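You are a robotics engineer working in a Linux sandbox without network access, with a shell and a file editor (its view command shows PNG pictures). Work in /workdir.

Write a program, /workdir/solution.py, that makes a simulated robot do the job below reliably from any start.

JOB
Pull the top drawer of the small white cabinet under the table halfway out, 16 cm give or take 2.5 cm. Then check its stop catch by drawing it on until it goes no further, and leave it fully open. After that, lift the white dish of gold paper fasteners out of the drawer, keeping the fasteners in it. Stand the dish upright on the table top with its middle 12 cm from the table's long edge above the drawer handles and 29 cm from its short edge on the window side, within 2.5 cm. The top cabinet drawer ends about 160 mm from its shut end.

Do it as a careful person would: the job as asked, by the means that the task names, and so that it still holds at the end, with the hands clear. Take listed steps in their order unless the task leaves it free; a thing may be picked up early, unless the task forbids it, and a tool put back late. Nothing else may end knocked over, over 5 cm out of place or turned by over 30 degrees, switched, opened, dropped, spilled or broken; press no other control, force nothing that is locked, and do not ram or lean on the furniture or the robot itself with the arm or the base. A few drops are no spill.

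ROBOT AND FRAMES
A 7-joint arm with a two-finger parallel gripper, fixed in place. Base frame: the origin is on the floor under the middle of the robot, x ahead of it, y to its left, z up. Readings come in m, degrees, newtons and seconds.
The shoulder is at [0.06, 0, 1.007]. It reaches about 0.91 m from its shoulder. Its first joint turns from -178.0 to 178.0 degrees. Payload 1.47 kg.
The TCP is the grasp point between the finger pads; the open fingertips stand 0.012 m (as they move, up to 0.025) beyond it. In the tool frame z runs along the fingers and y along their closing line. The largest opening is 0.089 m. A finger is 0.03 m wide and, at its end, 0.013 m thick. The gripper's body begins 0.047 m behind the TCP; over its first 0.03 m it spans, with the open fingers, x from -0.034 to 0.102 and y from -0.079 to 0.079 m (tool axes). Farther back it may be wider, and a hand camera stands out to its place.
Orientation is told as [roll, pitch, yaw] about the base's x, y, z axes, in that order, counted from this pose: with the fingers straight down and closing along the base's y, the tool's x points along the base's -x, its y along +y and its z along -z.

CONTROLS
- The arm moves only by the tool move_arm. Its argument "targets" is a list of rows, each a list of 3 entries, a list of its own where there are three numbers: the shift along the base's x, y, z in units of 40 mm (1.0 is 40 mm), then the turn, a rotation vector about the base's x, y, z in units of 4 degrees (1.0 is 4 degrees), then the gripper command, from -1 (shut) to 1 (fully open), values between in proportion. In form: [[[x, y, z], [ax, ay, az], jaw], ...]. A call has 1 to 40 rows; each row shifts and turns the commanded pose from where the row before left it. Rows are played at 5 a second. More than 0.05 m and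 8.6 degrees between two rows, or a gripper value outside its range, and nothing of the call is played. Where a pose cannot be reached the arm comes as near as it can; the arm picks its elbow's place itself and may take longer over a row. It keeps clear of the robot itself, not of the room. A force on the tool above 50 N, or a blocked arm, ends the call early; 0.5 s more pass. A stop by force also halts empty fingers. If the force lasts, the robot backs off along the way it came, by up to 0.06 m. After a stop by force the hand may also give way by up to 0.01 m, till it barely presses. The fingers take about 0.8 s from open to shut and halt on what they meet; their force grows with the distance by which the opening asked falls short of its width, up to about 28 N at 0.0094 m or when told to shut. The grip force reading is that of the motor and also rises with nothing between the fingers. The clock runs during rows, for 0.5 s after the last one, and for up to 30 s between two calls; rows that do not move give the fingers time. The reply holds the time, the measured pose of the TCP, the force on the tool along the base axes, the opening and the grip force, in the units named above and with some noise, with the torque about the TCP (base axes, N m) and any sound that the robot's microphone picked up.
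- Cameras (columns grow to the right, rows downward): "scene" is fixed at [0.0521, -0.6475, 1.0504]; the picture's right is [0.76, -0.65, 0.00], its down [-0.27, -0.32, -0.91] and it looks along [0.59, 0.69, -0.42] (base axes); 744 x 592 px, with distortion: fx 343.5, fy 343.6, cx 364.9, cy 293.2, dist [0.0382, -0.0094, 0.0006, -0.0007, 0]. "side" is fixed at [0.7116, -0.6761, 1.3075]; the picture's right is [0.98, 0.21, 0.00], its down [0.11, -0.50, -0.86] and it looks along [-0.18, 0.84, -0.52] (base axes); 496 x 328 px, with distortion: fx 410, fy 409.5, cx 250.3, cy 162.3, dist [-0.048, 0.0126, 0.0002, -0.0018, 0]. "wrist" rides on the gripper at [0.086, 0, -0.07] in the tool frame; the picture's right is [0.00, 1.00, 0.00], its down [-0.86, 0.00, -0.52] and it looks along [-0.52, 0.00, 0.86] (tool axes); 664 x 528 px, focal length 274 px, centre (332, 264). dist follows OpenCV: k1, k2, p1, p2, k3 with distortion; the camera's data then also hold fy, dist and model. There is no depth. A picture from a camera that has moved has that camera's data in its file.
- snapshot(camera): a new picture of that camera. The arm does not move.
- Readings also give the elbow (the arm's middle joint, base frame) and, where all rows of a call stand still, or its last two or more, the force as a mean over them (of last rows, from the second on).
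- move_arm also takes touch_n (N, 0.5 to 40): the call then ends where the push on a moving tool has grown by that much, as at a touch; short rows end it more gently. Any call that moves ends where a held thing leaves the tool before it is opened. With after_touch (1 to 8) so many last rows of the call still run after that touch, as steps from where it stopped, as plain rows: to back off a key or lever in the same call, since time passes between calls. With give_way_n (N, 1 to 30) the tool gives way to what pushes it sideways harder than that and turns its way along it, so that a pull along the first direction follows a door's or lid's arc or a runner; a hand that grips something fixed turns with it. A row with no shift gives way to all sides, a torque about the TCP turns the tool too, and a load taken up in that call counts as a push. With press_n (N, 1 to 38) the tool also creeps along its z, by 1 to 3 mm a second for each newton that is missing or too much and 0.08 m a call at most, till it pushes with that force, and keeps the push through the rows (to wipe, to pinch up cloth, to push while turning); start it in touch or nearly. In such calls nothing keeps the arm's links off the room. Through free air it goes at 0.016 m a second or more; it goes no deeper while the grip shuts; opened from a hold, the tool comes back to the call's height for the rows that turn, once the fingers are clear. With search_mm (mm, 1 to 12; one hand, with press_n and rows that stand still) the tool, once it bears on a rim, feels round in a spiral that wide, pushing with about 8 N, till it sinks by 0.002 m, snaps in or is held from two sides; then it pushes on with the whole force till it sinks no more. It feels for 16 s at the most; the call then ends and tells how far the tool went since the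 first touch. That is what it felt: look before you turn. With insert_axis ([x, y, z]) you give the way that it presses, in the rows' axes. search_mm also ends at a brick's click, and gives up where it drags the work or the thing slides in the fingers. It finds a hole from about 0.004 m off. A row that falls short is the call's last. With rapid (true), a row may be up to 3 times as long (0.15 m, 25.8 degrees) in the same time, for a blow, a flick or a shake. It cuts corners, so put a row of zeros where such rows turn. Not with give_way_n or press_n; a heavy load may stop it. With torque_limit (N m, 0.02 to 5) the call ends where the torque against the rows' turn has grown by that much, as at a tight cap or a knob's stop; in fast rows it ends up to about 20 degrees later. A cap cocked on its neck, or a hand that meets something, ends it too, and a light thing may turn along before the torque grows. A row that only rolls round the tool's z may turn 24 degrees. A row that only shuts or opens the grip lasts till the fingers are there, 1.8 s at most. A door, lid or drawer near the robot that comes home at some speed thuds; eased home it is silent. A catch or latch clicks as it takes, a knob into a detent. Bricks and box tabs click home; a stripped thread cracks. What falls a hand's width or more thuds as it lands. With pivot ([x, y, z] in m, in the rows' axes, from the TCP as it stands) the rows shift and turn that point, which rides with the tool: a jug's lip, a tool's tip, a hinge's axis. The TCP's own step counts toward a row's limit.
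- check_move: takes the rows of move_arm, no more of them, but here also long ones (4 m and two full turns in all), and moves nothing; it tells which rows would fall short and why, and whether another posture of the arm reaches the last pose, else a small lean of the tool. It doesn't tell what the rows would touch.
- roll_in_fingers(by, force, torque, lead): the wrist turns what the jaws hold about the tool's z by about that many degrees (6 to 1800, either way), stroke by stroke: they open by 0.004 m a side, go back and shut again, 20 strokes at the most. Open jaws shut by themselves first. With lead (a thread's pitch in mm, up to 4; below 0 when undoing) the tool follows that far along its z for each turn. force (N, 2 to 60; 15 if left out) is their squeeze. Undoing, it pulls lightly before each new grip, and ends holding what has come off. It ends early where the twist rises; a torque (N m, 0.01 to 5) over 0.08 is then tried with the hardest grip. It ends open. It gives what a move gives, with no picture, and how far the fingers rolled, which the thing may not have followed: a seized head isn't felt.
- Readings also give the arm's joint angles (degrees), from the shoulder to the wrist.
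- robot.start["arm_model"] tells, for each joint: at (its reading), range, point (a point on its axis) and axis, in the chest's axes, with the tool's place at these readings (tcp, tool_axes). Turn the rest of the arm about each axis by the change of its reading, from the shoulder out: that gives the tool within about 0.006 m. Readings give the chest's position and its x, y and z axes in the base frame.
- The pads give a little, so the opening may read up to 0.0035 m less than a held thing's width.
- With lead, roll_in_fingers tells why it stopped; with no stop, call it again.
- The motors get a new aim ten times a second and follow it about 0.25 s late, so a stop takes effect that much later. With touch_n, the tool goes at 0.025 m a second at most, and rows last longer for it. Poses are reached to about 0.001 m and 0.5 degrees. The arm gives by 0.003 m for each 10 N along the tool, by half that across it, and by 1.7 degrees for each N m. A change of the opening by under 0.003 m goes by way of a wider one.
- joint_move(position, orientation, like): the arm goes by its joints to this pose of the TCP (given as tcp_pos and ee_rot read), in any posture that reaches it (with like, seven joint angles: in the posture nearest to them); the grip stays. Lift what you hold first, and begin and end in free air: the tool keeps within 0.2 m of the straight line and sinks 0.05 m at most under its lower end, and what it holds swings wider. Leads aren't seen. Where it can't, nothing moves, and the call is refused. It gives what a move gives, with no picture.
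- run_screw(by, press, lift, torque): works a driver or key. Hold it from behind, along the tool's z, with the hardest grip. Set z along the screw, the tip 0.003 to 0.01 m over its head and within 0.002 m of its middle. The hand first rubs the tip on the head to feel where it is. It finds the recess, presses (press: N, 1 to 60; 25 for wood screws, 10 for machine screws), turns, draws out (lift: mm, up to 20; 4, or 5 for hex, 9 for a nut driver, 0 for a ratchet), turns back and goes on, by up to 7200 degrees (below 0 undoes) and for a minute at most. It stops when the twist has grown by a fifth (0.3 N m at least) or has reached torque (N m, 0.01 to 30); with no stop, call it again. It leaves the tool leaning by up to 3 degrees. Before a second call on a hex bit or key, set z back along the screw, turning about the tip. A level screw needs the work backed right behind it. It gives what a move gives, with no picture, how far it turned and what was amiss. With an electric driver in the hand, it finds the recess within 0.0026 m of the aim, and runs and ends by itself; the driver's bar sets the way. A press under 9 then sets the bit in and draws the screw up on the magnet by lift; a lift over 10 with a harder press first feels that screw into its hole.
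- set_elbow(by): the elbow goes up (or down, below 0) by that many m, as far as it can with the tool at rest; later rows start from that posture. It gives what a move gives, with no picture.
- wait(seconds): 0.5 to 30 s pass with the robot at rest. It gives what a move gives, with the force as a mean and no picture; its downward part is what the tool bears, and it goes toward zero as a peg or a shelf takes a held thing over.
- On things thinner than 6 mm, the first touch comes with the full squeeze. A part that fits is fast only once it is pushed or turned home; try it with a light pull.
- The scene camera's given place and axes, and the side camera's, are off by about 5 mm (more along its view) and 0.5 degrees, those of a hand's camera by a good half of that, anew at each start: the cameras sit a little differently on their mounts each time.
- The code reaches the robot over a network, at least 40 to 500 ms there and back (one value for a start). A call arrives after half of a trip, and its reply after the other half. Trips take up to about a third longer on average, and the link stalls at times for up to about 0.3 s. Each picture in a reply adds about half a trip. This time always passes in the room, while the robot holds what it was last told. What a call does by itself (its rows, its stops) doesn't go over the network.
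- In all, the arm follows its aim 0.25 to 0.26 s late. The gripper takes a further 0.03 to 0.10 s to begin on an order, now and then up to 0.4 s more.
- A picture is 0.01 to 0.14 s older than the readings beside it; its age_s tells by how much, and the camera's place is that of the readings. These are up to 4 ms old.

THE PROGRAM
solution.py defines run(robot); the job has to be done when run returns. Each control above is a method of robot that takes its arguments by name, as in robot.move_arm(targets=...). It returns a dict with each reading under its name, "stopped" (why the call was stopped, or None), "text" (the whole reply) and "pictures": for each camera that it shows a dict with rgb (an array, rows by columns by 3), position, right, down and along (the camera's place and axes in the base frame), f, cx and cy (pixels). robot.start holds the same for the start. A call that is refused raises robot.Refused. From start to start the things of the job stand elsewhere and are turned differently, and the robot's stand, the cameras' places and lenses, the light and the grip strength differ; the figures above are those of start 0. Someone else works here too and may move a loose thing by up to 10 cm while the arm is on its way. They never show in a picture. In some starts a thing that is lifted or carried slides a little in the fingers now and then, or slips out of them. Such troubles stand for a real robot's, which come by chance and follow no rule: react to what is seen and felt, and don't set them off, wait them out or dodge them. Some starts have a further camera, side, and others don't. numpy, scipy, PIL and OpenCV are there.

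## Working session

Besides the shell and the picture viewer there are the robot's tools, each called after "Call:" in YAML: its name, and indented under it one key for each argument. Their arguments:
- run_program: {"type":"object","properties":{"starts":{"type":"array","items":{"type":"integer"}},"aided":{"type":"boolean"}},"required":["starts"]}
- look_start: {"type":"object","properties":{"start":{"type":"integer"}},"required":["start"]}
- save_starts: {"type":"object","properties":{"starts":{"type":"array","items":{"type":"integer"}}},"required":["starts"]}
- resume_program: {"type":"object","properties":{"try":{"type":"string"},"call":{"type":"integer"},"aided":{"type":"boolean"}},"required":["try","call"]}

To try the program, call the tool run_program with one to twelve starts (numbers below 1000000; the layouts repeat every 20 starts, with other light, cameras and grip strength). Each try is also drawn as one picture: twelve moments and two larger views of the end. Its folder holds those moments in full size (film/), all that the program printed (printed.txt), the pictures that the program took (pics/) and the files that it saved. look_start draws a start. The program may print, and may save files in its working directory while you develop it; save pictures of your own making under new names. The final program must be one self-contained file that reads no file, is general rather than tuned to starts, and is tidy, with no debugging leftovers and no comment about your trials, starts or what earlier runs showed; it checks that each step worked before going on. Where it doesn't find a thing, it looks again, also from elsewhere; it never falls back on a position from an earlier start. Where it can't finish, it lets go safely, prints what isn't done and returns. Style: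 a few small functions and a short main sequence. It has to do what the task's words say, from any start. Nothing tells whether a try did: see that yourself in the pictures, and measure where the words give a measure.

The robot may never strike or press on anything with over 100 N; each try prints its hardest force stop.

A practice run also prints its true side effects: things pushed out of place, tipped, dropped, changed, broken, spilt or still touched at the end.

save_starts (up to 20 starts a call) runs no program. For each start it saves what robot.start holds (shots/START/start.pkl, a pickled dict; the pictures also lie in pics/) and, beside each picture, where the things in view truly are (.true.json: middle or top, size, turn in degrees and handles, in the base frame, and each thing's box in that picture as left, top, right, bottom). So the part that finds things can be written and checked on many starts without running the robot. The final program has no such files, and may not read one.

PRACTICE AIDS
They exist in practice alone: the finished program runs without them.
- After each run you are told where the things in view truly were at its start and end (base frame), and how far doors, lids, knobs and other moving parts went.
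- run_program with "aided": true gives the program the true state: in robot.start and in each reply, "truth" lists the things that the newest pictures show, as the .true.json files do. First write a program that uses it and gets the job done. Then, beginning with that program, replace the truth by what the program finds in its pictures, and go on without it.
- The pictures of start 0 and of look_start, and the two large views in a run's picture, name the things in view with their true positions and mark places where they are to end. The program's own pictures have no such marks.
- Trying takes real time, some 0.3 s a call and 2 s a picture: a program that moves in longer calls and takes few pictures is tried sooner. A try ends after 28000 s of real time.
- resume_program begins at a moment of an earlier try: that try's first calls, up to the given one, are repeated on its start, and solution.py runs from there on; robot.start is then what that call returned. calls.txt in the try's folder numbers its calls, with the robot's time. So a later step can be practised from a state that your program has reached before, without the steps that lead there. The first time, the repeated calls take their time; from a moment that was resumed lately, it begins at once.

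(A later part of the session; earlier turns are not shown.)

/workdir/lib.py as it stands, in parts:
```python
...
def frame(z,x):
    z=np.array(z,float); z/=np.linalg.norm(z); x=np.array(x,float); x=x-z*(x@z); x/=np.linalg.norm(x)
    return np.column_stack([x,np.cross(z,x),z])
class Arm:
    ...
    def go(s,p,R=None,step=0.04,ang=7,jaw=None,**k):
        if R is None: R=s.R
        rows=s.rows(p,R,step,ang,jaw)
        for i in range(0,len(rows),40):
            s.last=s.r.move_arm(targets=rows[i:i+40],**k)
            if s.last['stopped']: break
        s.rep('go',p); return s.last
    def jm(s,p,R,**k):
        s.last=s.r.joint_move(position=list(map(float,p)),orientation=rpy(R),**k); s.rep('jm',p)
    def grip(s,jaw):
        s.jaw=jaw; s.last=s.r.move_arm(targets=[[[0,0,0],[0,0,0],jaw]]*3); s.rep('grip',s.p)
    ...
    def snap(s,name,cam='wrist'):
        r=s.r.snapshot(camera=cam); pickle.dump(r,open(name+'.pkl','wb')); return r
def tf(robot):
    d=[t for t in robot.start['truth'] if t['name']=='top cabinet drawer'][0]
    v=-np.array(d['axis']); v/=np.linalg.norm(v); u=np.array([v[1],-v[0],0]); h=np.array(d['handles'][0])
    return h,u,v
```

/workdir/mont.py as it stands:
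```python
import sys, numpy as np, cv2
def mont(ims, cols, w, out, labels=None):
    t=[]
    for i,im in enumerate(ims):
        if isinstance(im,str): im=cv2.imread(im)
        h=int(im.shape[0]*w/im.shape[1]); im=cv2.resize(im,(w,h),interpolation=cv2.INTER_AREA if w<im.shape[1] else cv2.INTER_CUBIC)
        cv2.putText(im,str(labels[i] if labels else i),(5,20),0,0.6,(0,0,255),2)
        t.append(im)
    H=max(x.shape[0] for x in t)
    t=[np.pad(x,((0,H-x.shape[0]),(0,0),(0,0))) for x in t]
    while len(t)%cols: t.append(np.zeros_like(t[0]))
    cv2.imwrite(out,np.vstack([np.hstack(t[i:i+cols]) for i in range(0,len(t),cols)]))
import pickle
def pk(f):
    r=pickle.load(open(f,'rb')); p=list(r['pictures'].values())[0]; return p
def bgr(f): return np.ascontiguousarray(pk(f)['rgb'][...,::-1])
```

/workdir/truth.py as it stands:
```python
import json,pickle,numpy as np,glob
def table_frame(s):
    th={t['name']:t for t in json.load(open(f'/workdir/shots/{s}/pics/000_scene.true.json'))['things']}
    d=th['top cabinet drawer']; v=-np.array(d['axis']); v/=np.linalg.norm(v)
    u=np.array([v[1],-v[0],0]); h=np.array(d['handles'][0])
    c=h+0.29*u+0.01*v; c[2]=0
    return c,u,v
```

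View /workdir/v/m.png

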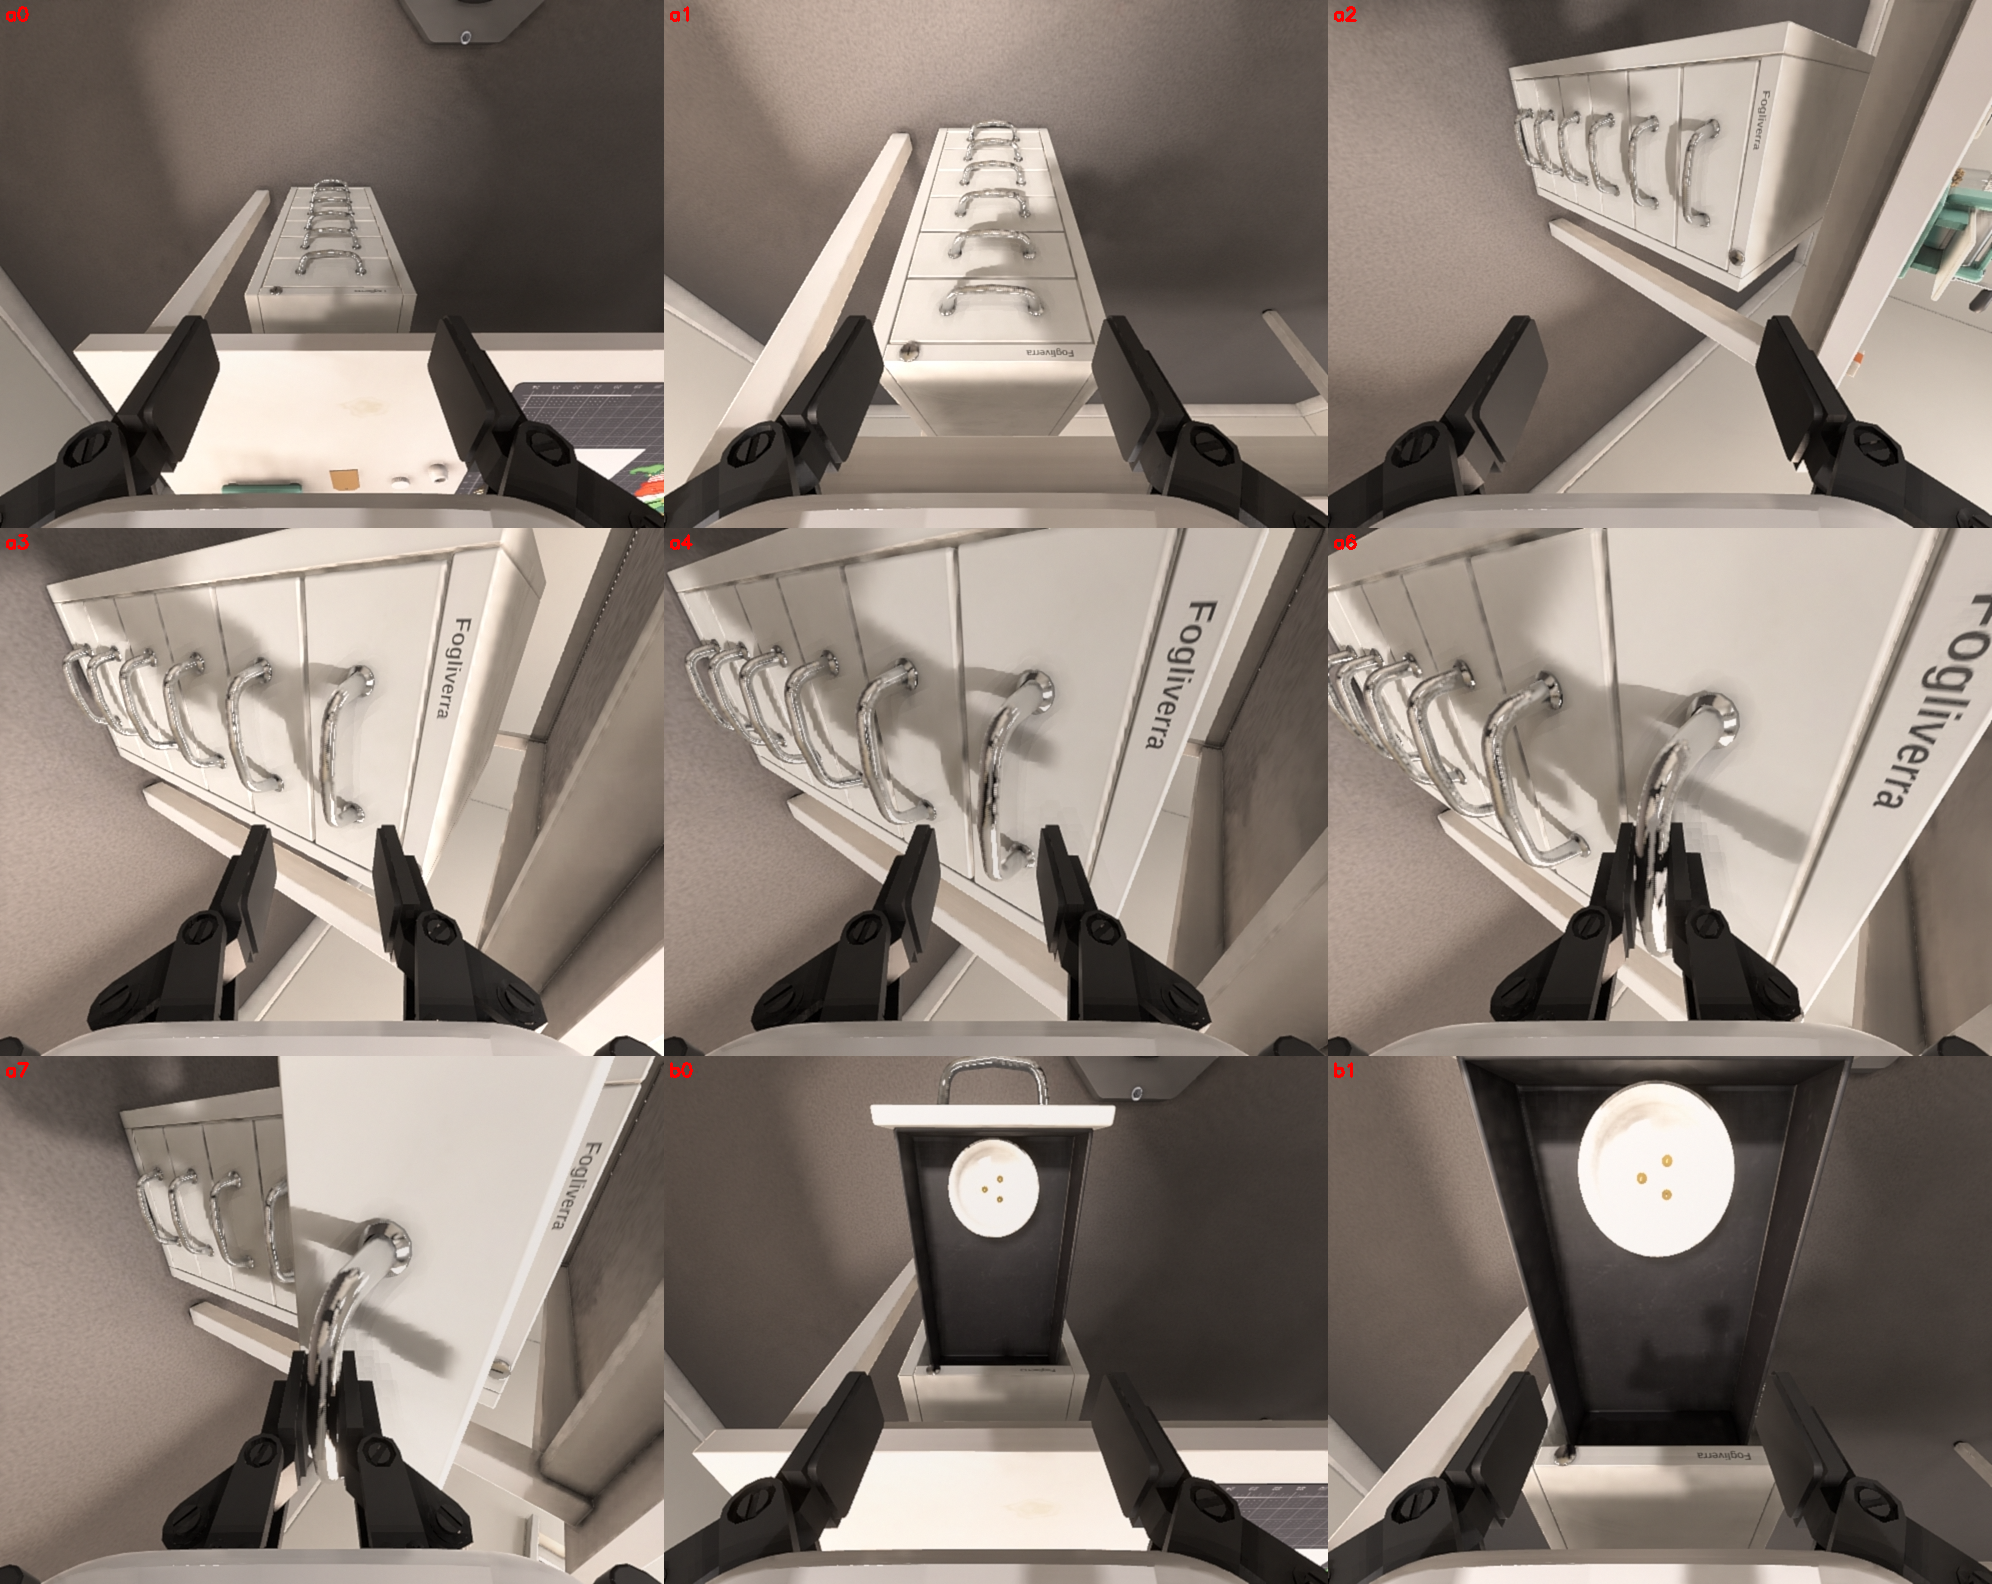

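```bash
cd /workdir; cat >> truth.py <<'E'
def ray(p,px):
    px=np.asarray(px,float)
    return np.array(p['along'])+np.outer((px[...,0].ravel()-p['cx'])/p['f'],p['right'])+np.outer((px[...,1].ravel()-p['cy'])/p['f'],p['down'])
def onplane(p,px,n,d):
    r=ray(p,px); o=np.array(p['position']); t=(d-o@n)/(r@n); return o+r*t[:,None]
def proj(p,P):
    d=np.asarray(P)-p['position']; z=d@p['along']; return np.stack([p['cx']+p['f']*(d@p['right'])/z,p['cy']+p['f']*(d@p['down'])/z],-1)
def ortho(p,o,a,b,ra,rb,res):
    import cv2
    A,B=np.meshgrid(np.arange(*ra,res),np.arange(*rb,res))
    q=proj(p,o+A[...,None]*a+B[...,None]*b).astype(np.float32)
    return cv2.remap(np.ascontiguousarray(p['rgb'][...,::-1]),q[...,0],q[...,1],cv2.INTER_CUBIC)
E
python3 -c "
from mont import *
from truth import *
r=pickle.load(open('runs/003_start0/b1.pkl','rb'))
for t in r['truth']: print(t)
c,u,v=table_frame(0); Z=np.array([0,0,1.])
ims=[]
for n in ['a1','a2','a3']:
    p=pk(f'runs/003_start0/{n}.pkl')
    im=ortho(p,c-0.29*u+0.035*v+0.552*Z,u,-Z,(-0.16,0.16),(-0.12,0.2),0.0005)
    for k in range(0,640,40):
        cv2.line(im,(k,0),(k,6),(0,0,255),1);cv2.line(im,(0,k),(6,k),(0,0,255),1)
    cv2.drawMarker(im,(320,240),(0,0,255),0,10)
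    ims.append(im)
p=pk('runs/003_start0/b0.pkl'); ims.append(ortho(p,c-0.29*u-0.325*v+0.552*Z,u,-v,(-0.16,0.16),(-0.3,0.02),0.0005))
ims.append(ortho(p,c-0.29*u-0.325*v+0.58*Z,u,-v,(-0.16,0.16),(-0.3,0.02),0.0005))
p=pk('runs/003_start0/b1.pkl'); ims.append(ortho(p,c-0.29*u-0.325*v+0.58*Z,u,-v,(-0.16,0.16),(-0.3,0.02),0.0005))
mont(ims,3,640,'v/m.png')
"
```

```text
{'name': 'top cabinet drawer', 'centre': [0.553, 0.044, 0.537], 'handles': [[0.442, -0.067, 0.552]], 'moves': 'slides', 'axis': [-0.71, -0.71, 0.0], 'now': 0.315, 'shut_open': [0.0, 0.315]}
{'name': 'bead dish', 'centre': [0.526, 0.017, 0.534], 'size': [0.11, 0.107, 0.036], 'yaw': -45.0, 'tilt': 0, 'foot_top_z': [0.515, 0.552]}
{'name': 'right front of the table', 'top': [0.785, 0.191, 0.76], 'size': [0.34, 0.16], 'yaw': -45.0}
{'name': 'paper fastener', 'centre': [0.529, 0.031, 0.528], 'size': [0.009, 0.009, 0.01], 'yaw': -45.0, 'tilt': 0, 'foot_top_z': [0.522, 0.533]}
{'name': 'paper fastener', 'centre': [0.535, 0.009, 0.528], 'size': [0.009, 0.009, 0.01], 'yaw': -45.0, 'tilt': 0, 'foot_top_z': [0.522, 0.533]}
{'name': 'paper fastener', 'centre': [0.512, 0.014, 0.528], 'size': [0.009, 0.009, 0.01], 'yaw': -45.0, 'tilt': 0, 'foot_top_z': [0.522, 0.533]}
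{'name': 'eraser', 'centre': [0.919, 0.085, 0.766], 'size': [0.062, 0.022, 0.012], 'yaw': 25.0, 'tilt': 0, 'foot_top_z': [0.76, 0.772]}
{'name': 'second cabinet drawer', 'centre': [0.776, 0.267, 0.441], 'handles': [[0.665, 0.156, 0.456]], 'moves': 'slides', 'axis': [-0.71, -0.71, 0.0], 'now': 0.0, 'shut_open': [0.0, 0.315]}
```

View /workdir/v/m.png

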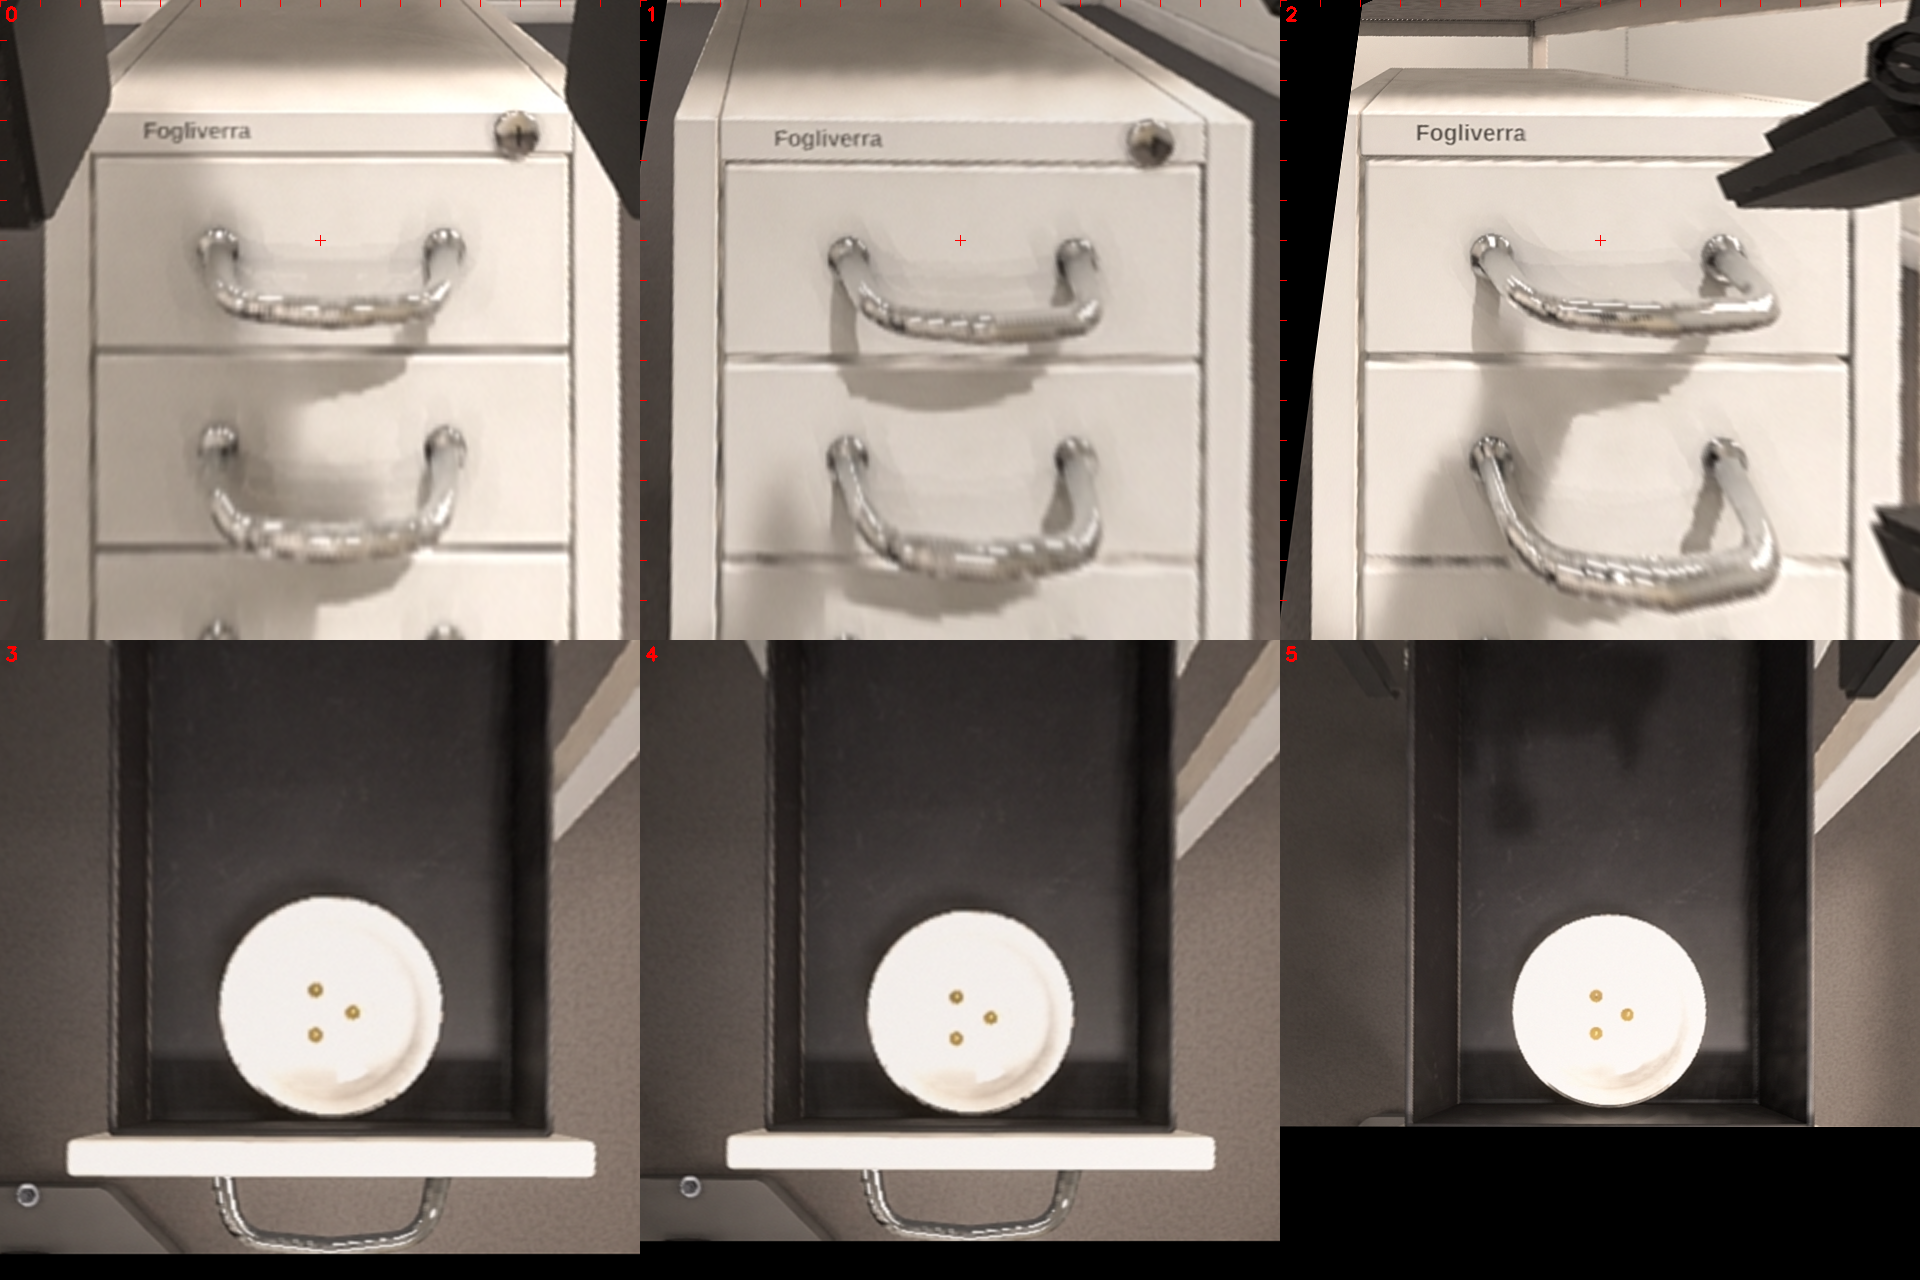

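```bash
cd /workdir; cat lib.py > solution.py; cat >> solution.py <<'E'
def path_rows(p,R,poses):
    rows=[]
    for q,S in poses:
        rows.append([((q-p)/0.04).tolist(),(Rot.from_matrix(S@R.T).as_rotvec(degrees=True)/4).tolist(),0])
        p,R=q,S
    return rows
def run(robot):
    a=Arm(robot); h,u,v=tf(robot)
    def Rg(deg,s,lean=0):
        R=frame(np.cos(np.radians(deg))*v-np.sin(np.radians(deg))*UP,s*u)
        return R@Rot.from_euler('y',lean*s,degrees=True).as_matrix()
    top=h-0.12*v; top[2]=0.95
    for s in (1,-1):
        Rt=frame(-UP,s*u)
        try: a.jm(top,Rt)
        except robot.Refused as e: print('refused',e); continue
        if s==1: a.snap('top')
        for deg,lean in ((30,0),(45,0),(60,0),(75,0),(90,0),(45,30),(45,-30),(60,30),(60,-30)):
            R=Rg(deg,s,lean)
            poses=[(h-0.15*v+0.15*UP,R),(h-0.06*R[:,2],R),(h,R),(h-0.16*v,R),(h-0.2*v,R),(h-0.24*v,R),(h-0.28*v,R),(h-0.32*v,R),(h-0.32*v-0.05*R[:,2],R)]
            c=robot.check_move(targets=path_rows(a.p,a.R,poses))
            print(s,deg,lean,c['text'].replace('\n',' | '))
E
```

```text
(no output)
```

Call:
run_program:
  starts: [16,15,5]
  aided: true

```text
start 16: the program ran to its end; ended at 12 s after 21 calls; force stops 0; side effects: none; picture: runs/004_start16/film.png
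truly, at the start (base frame, m): top cabinet drawer middle [0.688, -0.01, 0.537], slid to 0.0 (shut 0.0, open 0.315); right front of the table top [0.64, -0.07, 0.76], turned -90.0 degrees; eraser middle [0.66, -0.24, 0.766], turned -20.0 degrees
truly, at the end (base frame, m): top cabinet drawer middle [0.688, -0.01, 0.537], slid to 0.0 (shut 0.0, open 0.315); right front of the table top [0.64, -0.07, 0.76], turned -90.0 degrees; eraser middle [0.66, -0.24, 0.766], turned -20.0 degrees
truly, parts that move: top cabinet drawer slides from 0 (shut) to 315 (open) mm: 0 at the start, 0 to 0 on the way, 0 at the end
he shoulder); short by 0.01 m and 2.0 degrees; no clear posture reaches the last pose from here)
1 45 -30 would fall short: row 5, 6, 7, 8, 9 (row 5: the arm would meet the robot's body; short by 0.029 m and 0.0 degrees; no clear posture reaches the last pose from here; it does with the tool turned by [21.0, 0.0, 21.0] degrees about the base axes)
1 60 30 would fall short: row 5, 6, 7, 8, 9 (row 5: the arm would meet the robot's body; short by 0.038 m and 0.0 degrees; no clear posture reaches the last pose from here)
1 60 -30 would fall short: row 6, 7, 8, 9 (row 6: the arm would meet the robot's body; short by 0.03 m and 0.0 degrees; no clear posture reaches the last pose from here)
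jm t 9.0 err [-0.4  0.   0.2] F [-0.1, 0.2, 0.3] T [-0.01, -0.01, -0.03] w 0.0888 0.0 q [68.3, -47.3, -57.9, 138.8, -40.0, 75.4, -57.1] stop None []
-1 30 0 would fall short: row 1, 2, 3, 4, 5, 6, 7, 8, 9 (row 1: joint 5 at its end (1 is at the shoulder); short by 0.045 m and 11.0 degrees; no clear posture reaches the last pose from here)
-1 45 0 would fall short: row 2, 3, 4, 5, 6, 7, 8, 9 (row 2: the arm would meet the robot's body; short by 0.067 m and 1.0 degrees; no clear posture reaches the last pose from here)
-1 60 0 would fall short: row 5, 6, 7, 8, 9 (row 5: joint 5 at its end (1 is at the shoulder); short by 0.019 m and 0.0 degrees; no clear posture reaches the last pose from here)
-1 75 0 would fall short: row 7, 8, 9 (row 7: the arm would meet the robot's body; short by 0.019 m and 0.0 degrees; no clear posture reaches the last pose from here)
-1 90 0 would fall short: row 8, 9 (row 8: the arm would meet the robot's body; short by 0.013 m and 0.0 degrees; no clear posture reaches the last pose from here; it does with the tool turned by [0.0, 30.0, 0.0] degrees about the base axes)
-1 45 30 would fall short: row 5, 6, 7, 8, 9 (row 5: the arm would meet the robot's body; short by 0.03 m and 0.0 degrees; no clear posture reaches the last pose from here)
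-1 45 -30 would fall short: row 4, 5, 6, 7, 8, 9 (row 4: the arm would meet the robot's body; short by 0.016 m and 0.0 degrees; no clear posture reaches the last pose from here)
-1 60 30 would fall short: row 6, 7, 8, 9 (row 6: the arm would meet the robot's body; short by 0.03 m and 0.0 degrees; no clear posture reaches the last pose from here)
-1 60 -30 would fall short: row 5, 6, 7, 8, 9 (row 5: the arm would meet the robot's body; short by 0.038 m and 0.0 degrees; no clear posture reaches the last pose from here)

start 15: the program ran to its end; ended at 10 s after 21 calls; force stops 0; side effects: none; picture: runs/004_start15/film.png
truly, at the start (base frame, m): top cabinet drawer middle [0.638, -0.31, 0.537], slid to 0.0 (shut 0.0, open 0.315); right front of the table top [0.59, -0.37, 0.76], turned -90.0 degrees; eraser middle [0.61, -0.54, 0.766], turned -20.0 degrees
truly, at the end (base frame, m): top cabinet drawer middle [0.638, -0.31, 0.537], slid to 0.0 (shut 0.0, open 0.315); right front of the table top [0.59, -0.37, 0.76], turned -90.0 degrees; eraser middle [0.61, -0.54, 0.766], turned -20.0 degrees
truly, parts that move: top cabinet drawer slides from 0 (shut) to 315 (open) mm: 0 at the start, 0 to 0 on the way, 0 at the end
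jm t 2.3 err [ 0.2 -0.2 -0.1] F [-0.5, 1.0, -1.1] T [0.03, -0.02, -0.05] w 0.0889 0.1 q [-41.6, -6.2, -4.3, 126.8, -0.4, 59.3, 44.3] stop None []
1 30 0 every row is in reach
1 45 0 every row is in reach
1 60 0 every row is in reach
1 75 0 every row is in reach
1 90 0 every row is in reach
1 45 30 would fall short: row 2, 9 (row 2: joint 5 at its end (1 is at the shoulder); short by 0.079 m and 0.0 degrees; no clear posture reaches the last pose from here; it does with the tool turned by [11.0, 9.0, 4.0] degrees about the base axes)
1 45 -30 every row is in reach
1 60 30 would fall short: row 4, 5, 6, 7, 8, 9 (row 4: joint 5, 7 at its end (1 is at the shoulder); short by 0.021 m and 1.0 degrees; no clear posture reaches the last pose from here; it does with the tool turned by [4.0, 13.0, -6.0] degrees about the base axes)
1 60 -30 every row is in reach
jm t 8.1 err [-0.1 -0.5 -0.1] F [-0.3, -0.4, -0.3] T [0.01, -0.02, 0.0] w 0.0889 0.1 q [46.6, -48.3, -74.8, 122.7, -47.2, 78.9, -99.2] stop None []
-1 30 0 every row is in reach
-1 45 0 every row is in reach
-1 60 0 every row is in reach
-1 75 0 every row is in reach
-1 90 0 every row is in reach
-1 45 30 would fall short: row 2, 3, 4, 5, 6, 7, 8, 9 (row 2: the arm would meet the robot's body; short by 0.13 m and 0.0 degrees; no clear posture reaches the last pose from here; it does with the tool turned by [11.0, 9.0, 4.0] degrees about the base axes)
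-1 45 -30 every row is in reach
-1 60 30 would fall short: row 4, 5, 6, 7, 8, 9 (row 4: joint 5 at its end (1 is at the shoulder); short by 0.028 m and 0.0 degrees; no clear posture reaches the last pose from here; it does with the tool turned by [4.0, 13.0, -7.0] degrees about the base axes)
-1 60 -30 every row is in reach

start 5: the program ran to its end; ended at 7 s after 21 calls; force stops 0; side effects: none; picture: runs/004_start5/film.png
truly, at the start (base frame, m): top cabinet drawer middle [0.762, -0.069, 0.537], slid to 0.0 (shut 0.0, open 0.315); right front of the table top [0.686, -0.078, 0.76], turned -135.0 degrees; eraser middle [0.58, -0.212, 0.766], turned -65.0 degrees; embossing folder middle [0.816, -0.292, 0.822], turned to -0.0 degrees (shut 0.0, open 100.0); press bed middle [0.824, -0.3, 0.816], slid to 0.0 (shut 0.0, open 0.172); gift tag middle [0.909, -0.18, 0.761], turned -129.0 degrees
truly, at the end (base frame, m): top cabinet drawer middle [0.762, -0.069, 0.537], slid to 0.0 (shut 0.0, open 0.315); right front of the table top [0.686, -0.078, 0.76], turned -135.0 degrees; eraser middle [0.58, -0.212, 0.766], turned -65.0 degrees
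truly, parts that move: top cabinet drawer slides from 0 (shut) to 315 (open) mm: 0 at the start, 0 to 0 on the way, 0 at the end; embossing folder turns from 0 (shut) to 100 (open) degrees: -0 at the start, -0 to -0 on the way, -0 at the end; press bed slides from 0 (shut) to 172 (open) mm: 0 at the start, 0 to 0 on the way, 0 at the end
jm t 1.4 err [-0.1 -0.5  0.5] F [-0.3, 0.2, 0.9] T [0.0, -0.04, -0.01] w 0.0889 0.0 q [73.9, 25.1, -69.3, 105.3, 25.4, 67.6, 130.9] stop None []
1 30 0 would fall short: row 5, 6, 7, 8, 9 (row 5: joint 2, 7 at its end (1 is at the shoulder); short by 0.011 m and 1.0 degrees; another posture of the arm reaches the last pose)
1 45 0 every row is in reach
1 60 0 every row is in reach
1 75 0 every row is in reach
1 90 0 every row is in reach
1 45 30 would fall short: row 8, 9 (row 8: joint 2, 7 at its end (1 is at the shoulder); short by 0.011 m and 0.0 degrees; another posture of the arm reaches the last pose)
1 45 -30 every row is in reach
1 60 30 every row is in reach
1 60 -30 every row is in reach
jm t 6.3 err [-0.2 -0.1  0.2] F [0.2, 0.2, 0.3] T [0.0, 0.01, -0.01] w 0.0889 0.1 q [28.9, 10.9, -15.9, 106.8, 3.4, 62.5, -33.2] stop None []
-1 30 0 every row is in reach
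-1 45 0 every row is in reach
-1 60 0 every row is in reach
-1 75 0 every row is in reach
-1 90 0 every row is in reach
-1 45 30 every row is in reach
-1 45 -30 every row is in reach
-1 60 30 every row is in reach
-1 60 -30 every row is in reach
```

```bash
cd /workdir; head -9 runs/004_start16/printed.txt | cut -c1-260; python3 -c "
from mont import *
from truth import *
ims=[]
for s in (1,13,19):
    p=pickle.load(open(f'shots/{s}/start.pkl','rb'))['pictures']['wrist']
    im=ortho(p,np.array([0,0,0.74]),np.array([1.,0,0]),np.array([0,-1.,0]),(-0.05,0.35),(-0.25,0.25),0.001)
    im=np.clip((im/255.)**0.5*300,0,255).astype(np.uint8)
    for k in range(0,500,50):
        cv2.line(im,(k,0),(k,10),(0,0,255),1);cv2.line(im,(0,k),(10,k),(0,0,255),1)
    ims.append(im)
ims.append('shots/16/pics/000_scene.png')
mont(ims,4,480,'v/m.png')
"
```

```text
jm t 2.0 err [-0.   0.7  0.1] F [-0.3, -0.2, 0.1] T [0.01, 0.01, 0.0] w 0.0888 0.1 q [-26.8, -24.2, 23.1, 141.4, 10.7, 61.5, 79.3] stop None []
1 30 0 would fall short: row 1, 2, 3, 4, 5, 6, 7, 8, 9 (row 1: joint 5 at its end (1 is at the shoulder); short by 0.045 m and 11.0 degrees; no clear posture reaches the last pose from here)
1 45 0 would fall short: row 2, 3, 4, 5, 6, 7, 8, 9 (row 2: joint 5, 7 at its end (1 is at the shoulder); short by 0.114 m and 1.0 degrees; no clear posture reaches the last pose from here)
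1 60 0 would fall short: row 5, 6, 7, 8, 9 (row 5: the arm would meet the robot's body; short by 0.028 m and 0.0 degrees; no clear posture reaches the last pose from here)
1 75 0 would fall short: row 7, 8, 9 (row 7: the arm would meet the robot's body; short by 0.04 m and 0.0 degrees; no clear posture reaches the last pose from here)
1 90 0 would fall short: row 8, 9 (row 8: the arm would meet the robot's body; short by 0.015 m and 0.0 degrees; no clear posture reaches the last pose from here; it does with the tool turned by [0.0, 30.0, 0.0] degrees about the base axes)
1 45 30 would fall short: row 1, 2, 3, 4, 5, 6, 7, 8, 9 (row 1: joint 5, 7 at its end (1 is at the shoulder); short by 0.01 m and 2.0 degrees; no clear posture reaches the last pose from here)
1 45 -30 would fall short: row 5, 6, 7, 8, 9 (row 5: the arm would meet the robot's body; short by 0.029 m and 0.0 degrees; no clear posture reaches the last pose from here; it does with the tool turned by [21.0, 0.0, 21.0] degrees about the base axes)
1 60 30 would fall short: row 5, 6, 7, 8, 9 (row 5: the arm would meet the robot's body; short by 0.038 m and 0.0 degrees; no clear posture reaches the last pose from here)
```

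View /workdir/v/m.png

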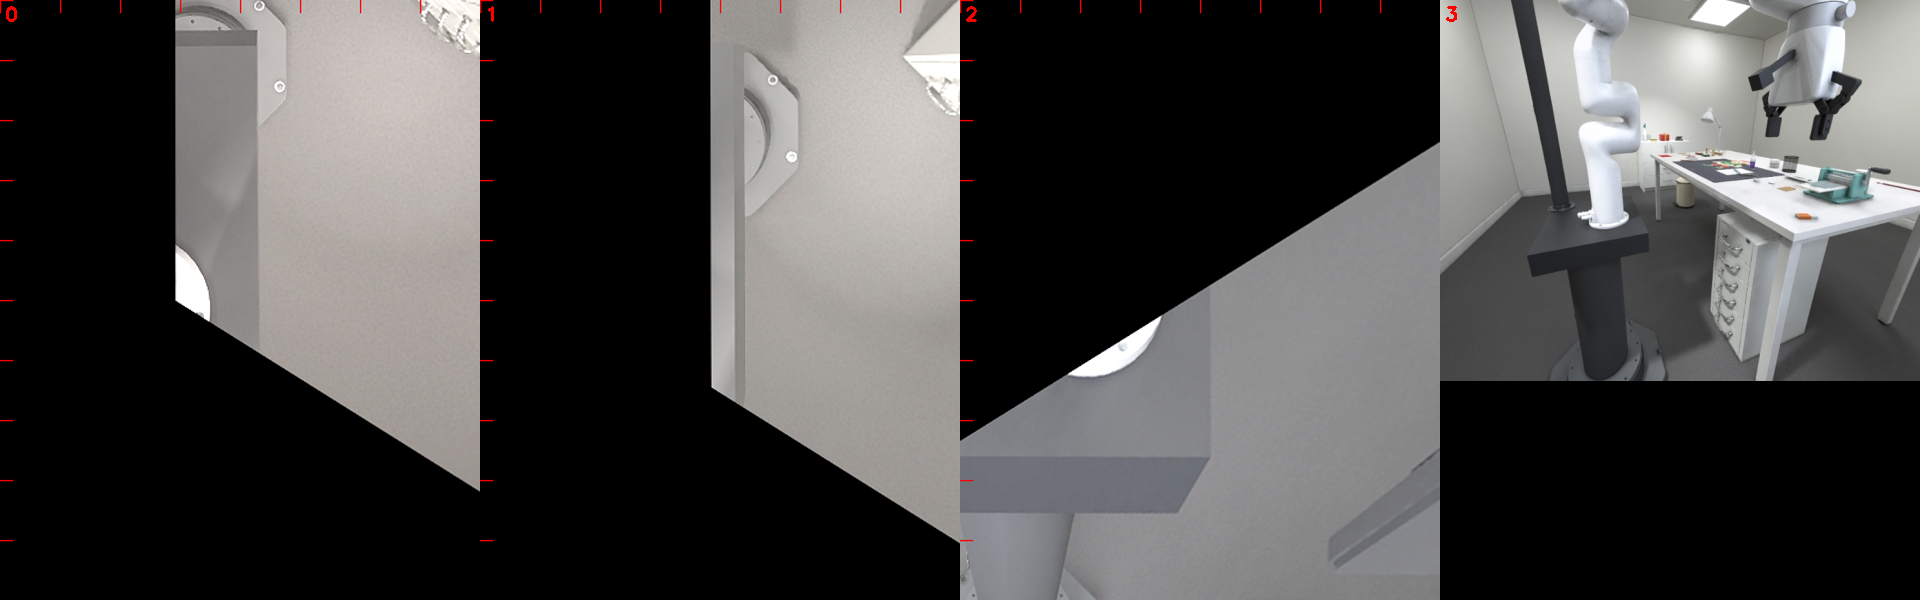

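```bash
cd /workdir; cat lib.py > solution.py; cat >> solution.py <<'E'
def run(robot):
    a=Arm(robot); h,u,v=tf(robot)
    d=np.array([t for t in robot.start['truth'] if t['name']=='bead dish'][0]['centre']); d[2]=0.552
    R=frame(-UP,-v)
    a.go(d+0.05*v+0.08*UP,R); a.snap('c0')
    g=d+0.051*v+0.003*UP
    a.go(g+0.05*UP,R,jaw=-0.2); a.snap('c1')
    a.go(g,R,step=0.005,touch_n=4); a.snap('c2')
    a.grip(-1); a.snap('c3'); print(robot.wait(seconds=1)['contact_force'])
    a.go(g+0.02*UP,R,step=0.004); r=a.snap('c4'); w=robot.wait(seconds=1); print(w['contact_force'],w['torque']); print([t for t in r['truth'] if t['name']=='bead dish'])
    a.go(g+0.3*UP,R,step=0.015); r=a.snap('c5'); print([t for t in r['truth'] if t['name']=='bead dish']); a.snap('c5s','side')
    G=h+0.315*v+0.13*v+0.051*v; G[2]=0.76+0.037+0.003
    a.go(G+0.055*UP,R,step=0.015); r=a.snap('c6'); print([t for t in r['truth'] if t['name']=='bead dish'])
    a.go(G-0.01*UP,R,step=0.003,touch_n=3); r=a.snap('c7'); print([t for t in r['truth'] if t['name']=='bead dish'])
    a.grip(-0.2); r=a.snap('c8'); print([t for t in r['truth'] if t['name']=='bead dish'])
    a.go(a.p+0.1*UP,R,step=0.015)
    R=frame(v-0.7*UP,-UP)
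    a.go(G-0.2*v+0.1*UP,frame(v*0.5-UP,-v),jaw=1); a.go(G-0.14*v+0.04*UP,frame(v*0.7-UP,-v),jaw=1); a.snap('c9')
E
```

```text
(no output)
```

Call:
resume_program:
  try: "runs/003_start0"
  call: 30
  aided: true

```text
start 0: the program crashed; ended at 42 s after 0 calls; force stops 0; side effects: bead dish was dragged, not carried; picture: runs/005_start0/film.png
truly, at the start (base frame, m): top cabinet drawer middle [0.776, 0.267, 0.537], slid to 0.0 (shut 0.0, open 0.315); right front of the table top [0.785, 0.191, 0.76], turned -45.0 degrees
truly, at the end (base frame, m): top cabinet drawer middle [0.553, 0.044, 0.537], slid to 0.315 (shut 0.0, open 0.315); bead dish middle [0.526, 0.017, 0.534], turned -45.0 degrees; right front of the table top [0.785, 0.191, 0.76], turned -45.0 degrees; paper fastener middle [0.529, 0.031, 0.528], turned -45.0 degrees; paper fastener middle [0.535, 0.009, 0.528], turned -45.0 degrees; paper fastener middle [0.512, 0.014, 0.528], turned -45.0 degrees; eraser middle [0.919, 0.085, 0.766], turned 25.0 degrees; second cabinet drawer middle [0.776, 0.267, 0.441], slid to 0.0 (shut 0.0, open 0.315)
truly, parts that move: top cabinet drawer slides from 0 (shut) to 315 (open) mm: 0 at the start, 0 to 315 on the way, 315 at the end; second cabinet drawer slides from 0 (shut) to 315 (open) mm: 0 at the start, 0 to 0 on the way, 0 at the end; third cabinet drawer slides from 0 (shut) to 315 (open) mm: 0 at the start, 0 to 0 on the way, 0 at the end; fourth cabinet drawer slides from 0 (shut) to 315 (open) mm: 0 at the start, 0 to 0 on the way, 0 at the end; fifth cabinet drawer slides from 0 (shut) to 315 (open) mm: 0 at the start, 0 to 0 on the way, 0 at the end
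Traceback (most recent call last):
  File "solution.py", line 43, in run
    d=np.array([t for t in robot.start['truth'] if t['name']=='bead dish'][0]['centre']); d[2]=0.552
               ~~~~~~~~~~~~~~~~~~~~~~~~~~~~~~~~~~~~~~~~~~~~~~~~~~~~~~~~~~~^^^
IndexError: list index out of range
```

```bash
cd /workdir; sed -i "s/a=Arm(robot); h,u,v=tf(robot)/a=Arm(robot); robot.start['truth']=a.snap('x')['truth']; h,u,v=tf(robot)/" solution.py; tail -6 runs/003_start0/calls.txt
```

```text
28 39.5 s move_arm
29 39.6 s snapshot
30 41.3 s move_arm
31 41.4 s snapshot
32 41.6 s snapshot
33 41.8 s snapshot
```

Call:
resume_program:
  try: "runs/003_start0"
  call: 30
  aided: true

```text
start 0: the program ran to its end; ended at 72 s after 26 calls; force stops 0; side effects: bead dish was dragged, not carried; picture: runs/006_start0/film.png
truly, at the start (base frame, m): top cabinet drawer middle [0.776, 0.267, 0.537], slid to 0.0 (shut 0.0, open 0.315); right front of the table top [0.785, 0.191, 0.76], turned -45.0 degrees
truly, at the end (base frame, m): top cabinet drawer middle [0.553, 0.044, 0.537], slid to 0.315 (shut 0.0, open 0.315); bead dish middle [0.525, 0.011, 0.534], turned -45.0 degrees; right front of the table top [0.785, 0.191, 0.76], turned -45.0 degrees; eraser middle [0.919, 0.085, 0.766], turned 25.0 degrees; gift tag middle [0.887, 0.414, 0.761], turned -39.0 degrees; stud pot middle [0.746, 0.486, 0.769], turned -45.0 degrees; stud pot lid middle [0.821, 0.483, 0.764], turned -45.0 degrees; embossing folder middle [1.0, 0.321, 0.822], turned to -0.0 degrees (shut 0.0, open 100.0); press bed middle [1.007, 0.329, 0.816], slid to 0.0 (shut 0.0, open 0.172); gift tag middle [0.961, 0.488, 0.761], turned -49.0 degrees; tweezers leaf middle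 [0.694, 0.591, 0.767], turned to -0.0 degrees (shut 0.0, open 5.0); second cabinet drawer middle [0.776, 0.267, 0.441], slid to 0.0 (shut 0.0, open 0.315); tweezers middle [0.687, 0.598, 0.767], turned 10.0 degrees; embossing press middle [1.068, 0.389, 0.818], turned -45.0 degrees; press crank middle [1.084, 0.373, 0.848], turned to 0.0 degrees (shut 0.0, open 1080.0); pick-up tool cap middle [0.639, 0.625, 0.768], turned 25.0 degrees
truly, parts that move: top cabinet drawer slides from 0 (shut) to 315 (open) mm: 0 at the start, 0 to 315 on the way, 315 at the end; second cabinet drawer slides from 0 (shut) to 315 (open) mm: 0 at the start, 0 to 0 on the way, 0 at the end; third cabinet drawer slides from 0 (shut) to 315 (open) mm: 0 at the start, 0 to 0 on the way, 0 at the end; fourth cabinet drawer slides from 0 (shut) to 315 (open) mm: 0 at the start, 0 to 0 on the way, 0 at the end; embossing folder turns from 0 (shut) to 100 (open) degrees: -0 at the start, -0 to -0 on the way, -0 at the end; press bed slides from 0 (shut) to 172 (open) mm: 0 at the start, 0 to 0 on the way, 0 at the end; tweezers leaf turns from 0 (shut) to 5 (open) degrees: -0 at the start, -0 to -0 on the way, -0 at the end; press crank turns from 0 (shut) to 1080 (open) degrees: 0 at the start, 0 to 0 on the way, 0 at the end
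0 q [-6.5, 50.6, 10.4, 112.6, -26.1, 19.2, 159.9] stop None []
go t 48.6 err [-0.5  2.5 20.2] F [1.7, 1.5, 0.9] T [-0.01, -0.01, -0.01] w 0.0355 0.6 q [-3.8, 55.1, 7.7, 110.7, -23.6, 15.4, 158.2] stop stopped in row 9: the force on the tool changed by as much as was asked; the commanded pose now lies on the row's line, as far along as the tool got []
grip t 50.8 err [0. 0. 0.] F [0.4, 0.6, 0.9] T [-0.02, -0.02, -0.01] w 0.0 21.2 q [-3.5, 55.1, 7.3, 110.6, -23.6, 15.7, 158.3] stop None []
[0.4, -0.2, -0.6]
go t 53.8 err [-0.8 -1.3 -0.1] F [-0.1, 0.6, 0.6] T [0.0, 0.02, -0.02] w 0.0 22.1 q [-4.6, 55.2, 8.0, 110.5, -23.3, 15.7, 157.5] stop stopped in row 1: the held thing left the tool; the commanded pose is now the measured one []
[-0.2, 0.1, 1.5] [0.02, 0.01, 0.02]
[{'name': 'bead dish', 'centre': [0.524, 0.01, 0.535], 'size': [0.11, 0.107, 0.036], 'yaw': -44.0, 'tilt': 3, 'foot_top_z': [0.513, 0.557]}]
go t 60.1 err [-0.6  0.8 -0.1] F [0.6, 0.9, 0.3] T [0.02, -0.01, 0.0] w 0.0 21.5 q [-13.5, 15.5, 20.6, 118.1, -7.3, 47.7, 146.3] stop None []
[{'name': 'bead dish', 'centre': [0.525, 0.011, 0.534], 'size': [0.11, 0.107, 0.036], 'yaw': -45.0, 'tilt': 0, 'foot_top_z': [0.515, 0.552]}]
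go t 64.7 err [-52.7 -50.7  -1.4] F [-0.6, -0.2, 0.4] T [0.0, -0.02, -0.01] w 0.0 22.2 q [15.8, 72.1, 16.1, 22.7, -15.5, 85.9, 156.9] stop None []
[{'name': 'bead dish', 'centre': [0.525, 0.011, 0.534], 'size': [0.11, 0.107, 0.036], 'yaw': -45.0, 'tilt': 0, 'foot_top_z': [0.515, 0.552]}]
go t 66.0 err [-52.2 -50.7  63.3] F [-0.2, -0.7, -0.3] T [0.01, 0.02, 0.01] w 0.0 21.5 q [15.7, 70.6, 14.5, 25.4, -14.1, 84.5, 156.9] stop None []
[{'name': 'bead dish', 'centre': [0.525, 0.011, 0.534], 'size': [0.11, 0.107, 0.036], 'yaw': -45.0, 'tilt': 0, 'foot_top_z': [0.515, 0.552]}]
grip t 67.8 err [0. 0. 0.] F [-0.1, -0.3, -0.5] T [-0.02, 0.0, 0.01] w 0.0359 0.0 q [15.7, 70.6, 14.6, 25.4, -14.1, 84.5, 156.9] stop None []
[{'name': 'bead dish', 'centre': [0.525, 0.011, 0.534], 'size': [0.11, 0.107, 0.036], 'yaw': -45.0, 'tilt': 0, 'foot_top_z': [0.515, 0.552]}]
go t 69.0 err [ -2.   -0.2 -86.4] F [0.7, -0.2, 0.7] T [0.05, -0.01, 0.05] w 0.0359 0.1 q [16.1, 70.6, 14.4, 23.2, -13.9, 86.6, 156.7] stop None []
go t 71.0 err [ 0.4 -0.2  0.8] F [0.4, -0.6, -0.5] T [0.03, 0.01, 0.02] w 0.0888 0.3 q [-22.8, 21.6, 35.5, 114.1, 7.7, 26.5, 137.0] stop None []
go t 72.2 err [ 1.2  0.6 -0.4] F [0.9, 0.2, 0.8] T [-0.01, 0.02, -0.03] w 0.0888 0.1 q [-16.9, 36.6, 33.9, 109.2, 7.0, 10.6, 134.9] stop None []
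```

```bash
cd /workdir; cat lib.py > solution.py; cat >> solution.py <<'E'
def run(robot):
    a=Arm(robot); robot.start['truth']=a.snap('x')['truth']; h,u,v=tf(robot)
    def tr(r): print([(t['centre'],t['tilt'],t['foot_top_z']) for t in r['truth'] if t['name']=='bead dish'])
    d=np.array([t for t in robot.start['truth'] if t['name']=='bead dish'][0]['centre']); d[2]=0.552
    R=frame(-UP,-v)
    g=d-0.051*u+0.003*UP
    a.go(g+0.06*UP,R,jaw=-0.3); a.snap('c1')
    a.go(g,R,step=0.005,touch_n=4); a.snap('c2')
    a.grip(-1); tr(a.snap('c3')); print(robot.wait(seconds=1)['contact_force'])
    a.go(g+0.02*UP,R,step=0.004); tr(a.snap('c4')); w=robot.wait(seconds=1); print(w['contact_force'],w['torque'])
    a.go(g+0.3*UP,R,step=0.015); tr(a.snap('c5'))
    a.go(np.array([0.3,-0.42,0.98]),R,step=0.02); tr(a.snap('c6','scene'))
    a.go(g+0.3*UP,R,step=0.02)
    G=h+0.315*v+0.13*v-0.051*u; G[2]=0.76+0.037+0.003
    a.go(G+0.055*UP,R,step=0.015); tr(a.snap('c7'))
    a.go(G-0.01*UP,R,step=0.003,touch_n=3); tr(a.snap('c8'))
    a.grip(-0.2); tr(a.snap('c9'))
    a.go(a.p+0.1*UP,R,step=0.015)
    a.go(G+0.05*u-0.2*v+0.1*UP,frame(v*0.5-UP,-v),jaw=1); a.go(G+0.05*u-0.12*v+0.05*UP,frame(v*0.7-UP,-v),jaw=1); a.snap('c10')
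E
```

```text
(no output)
```

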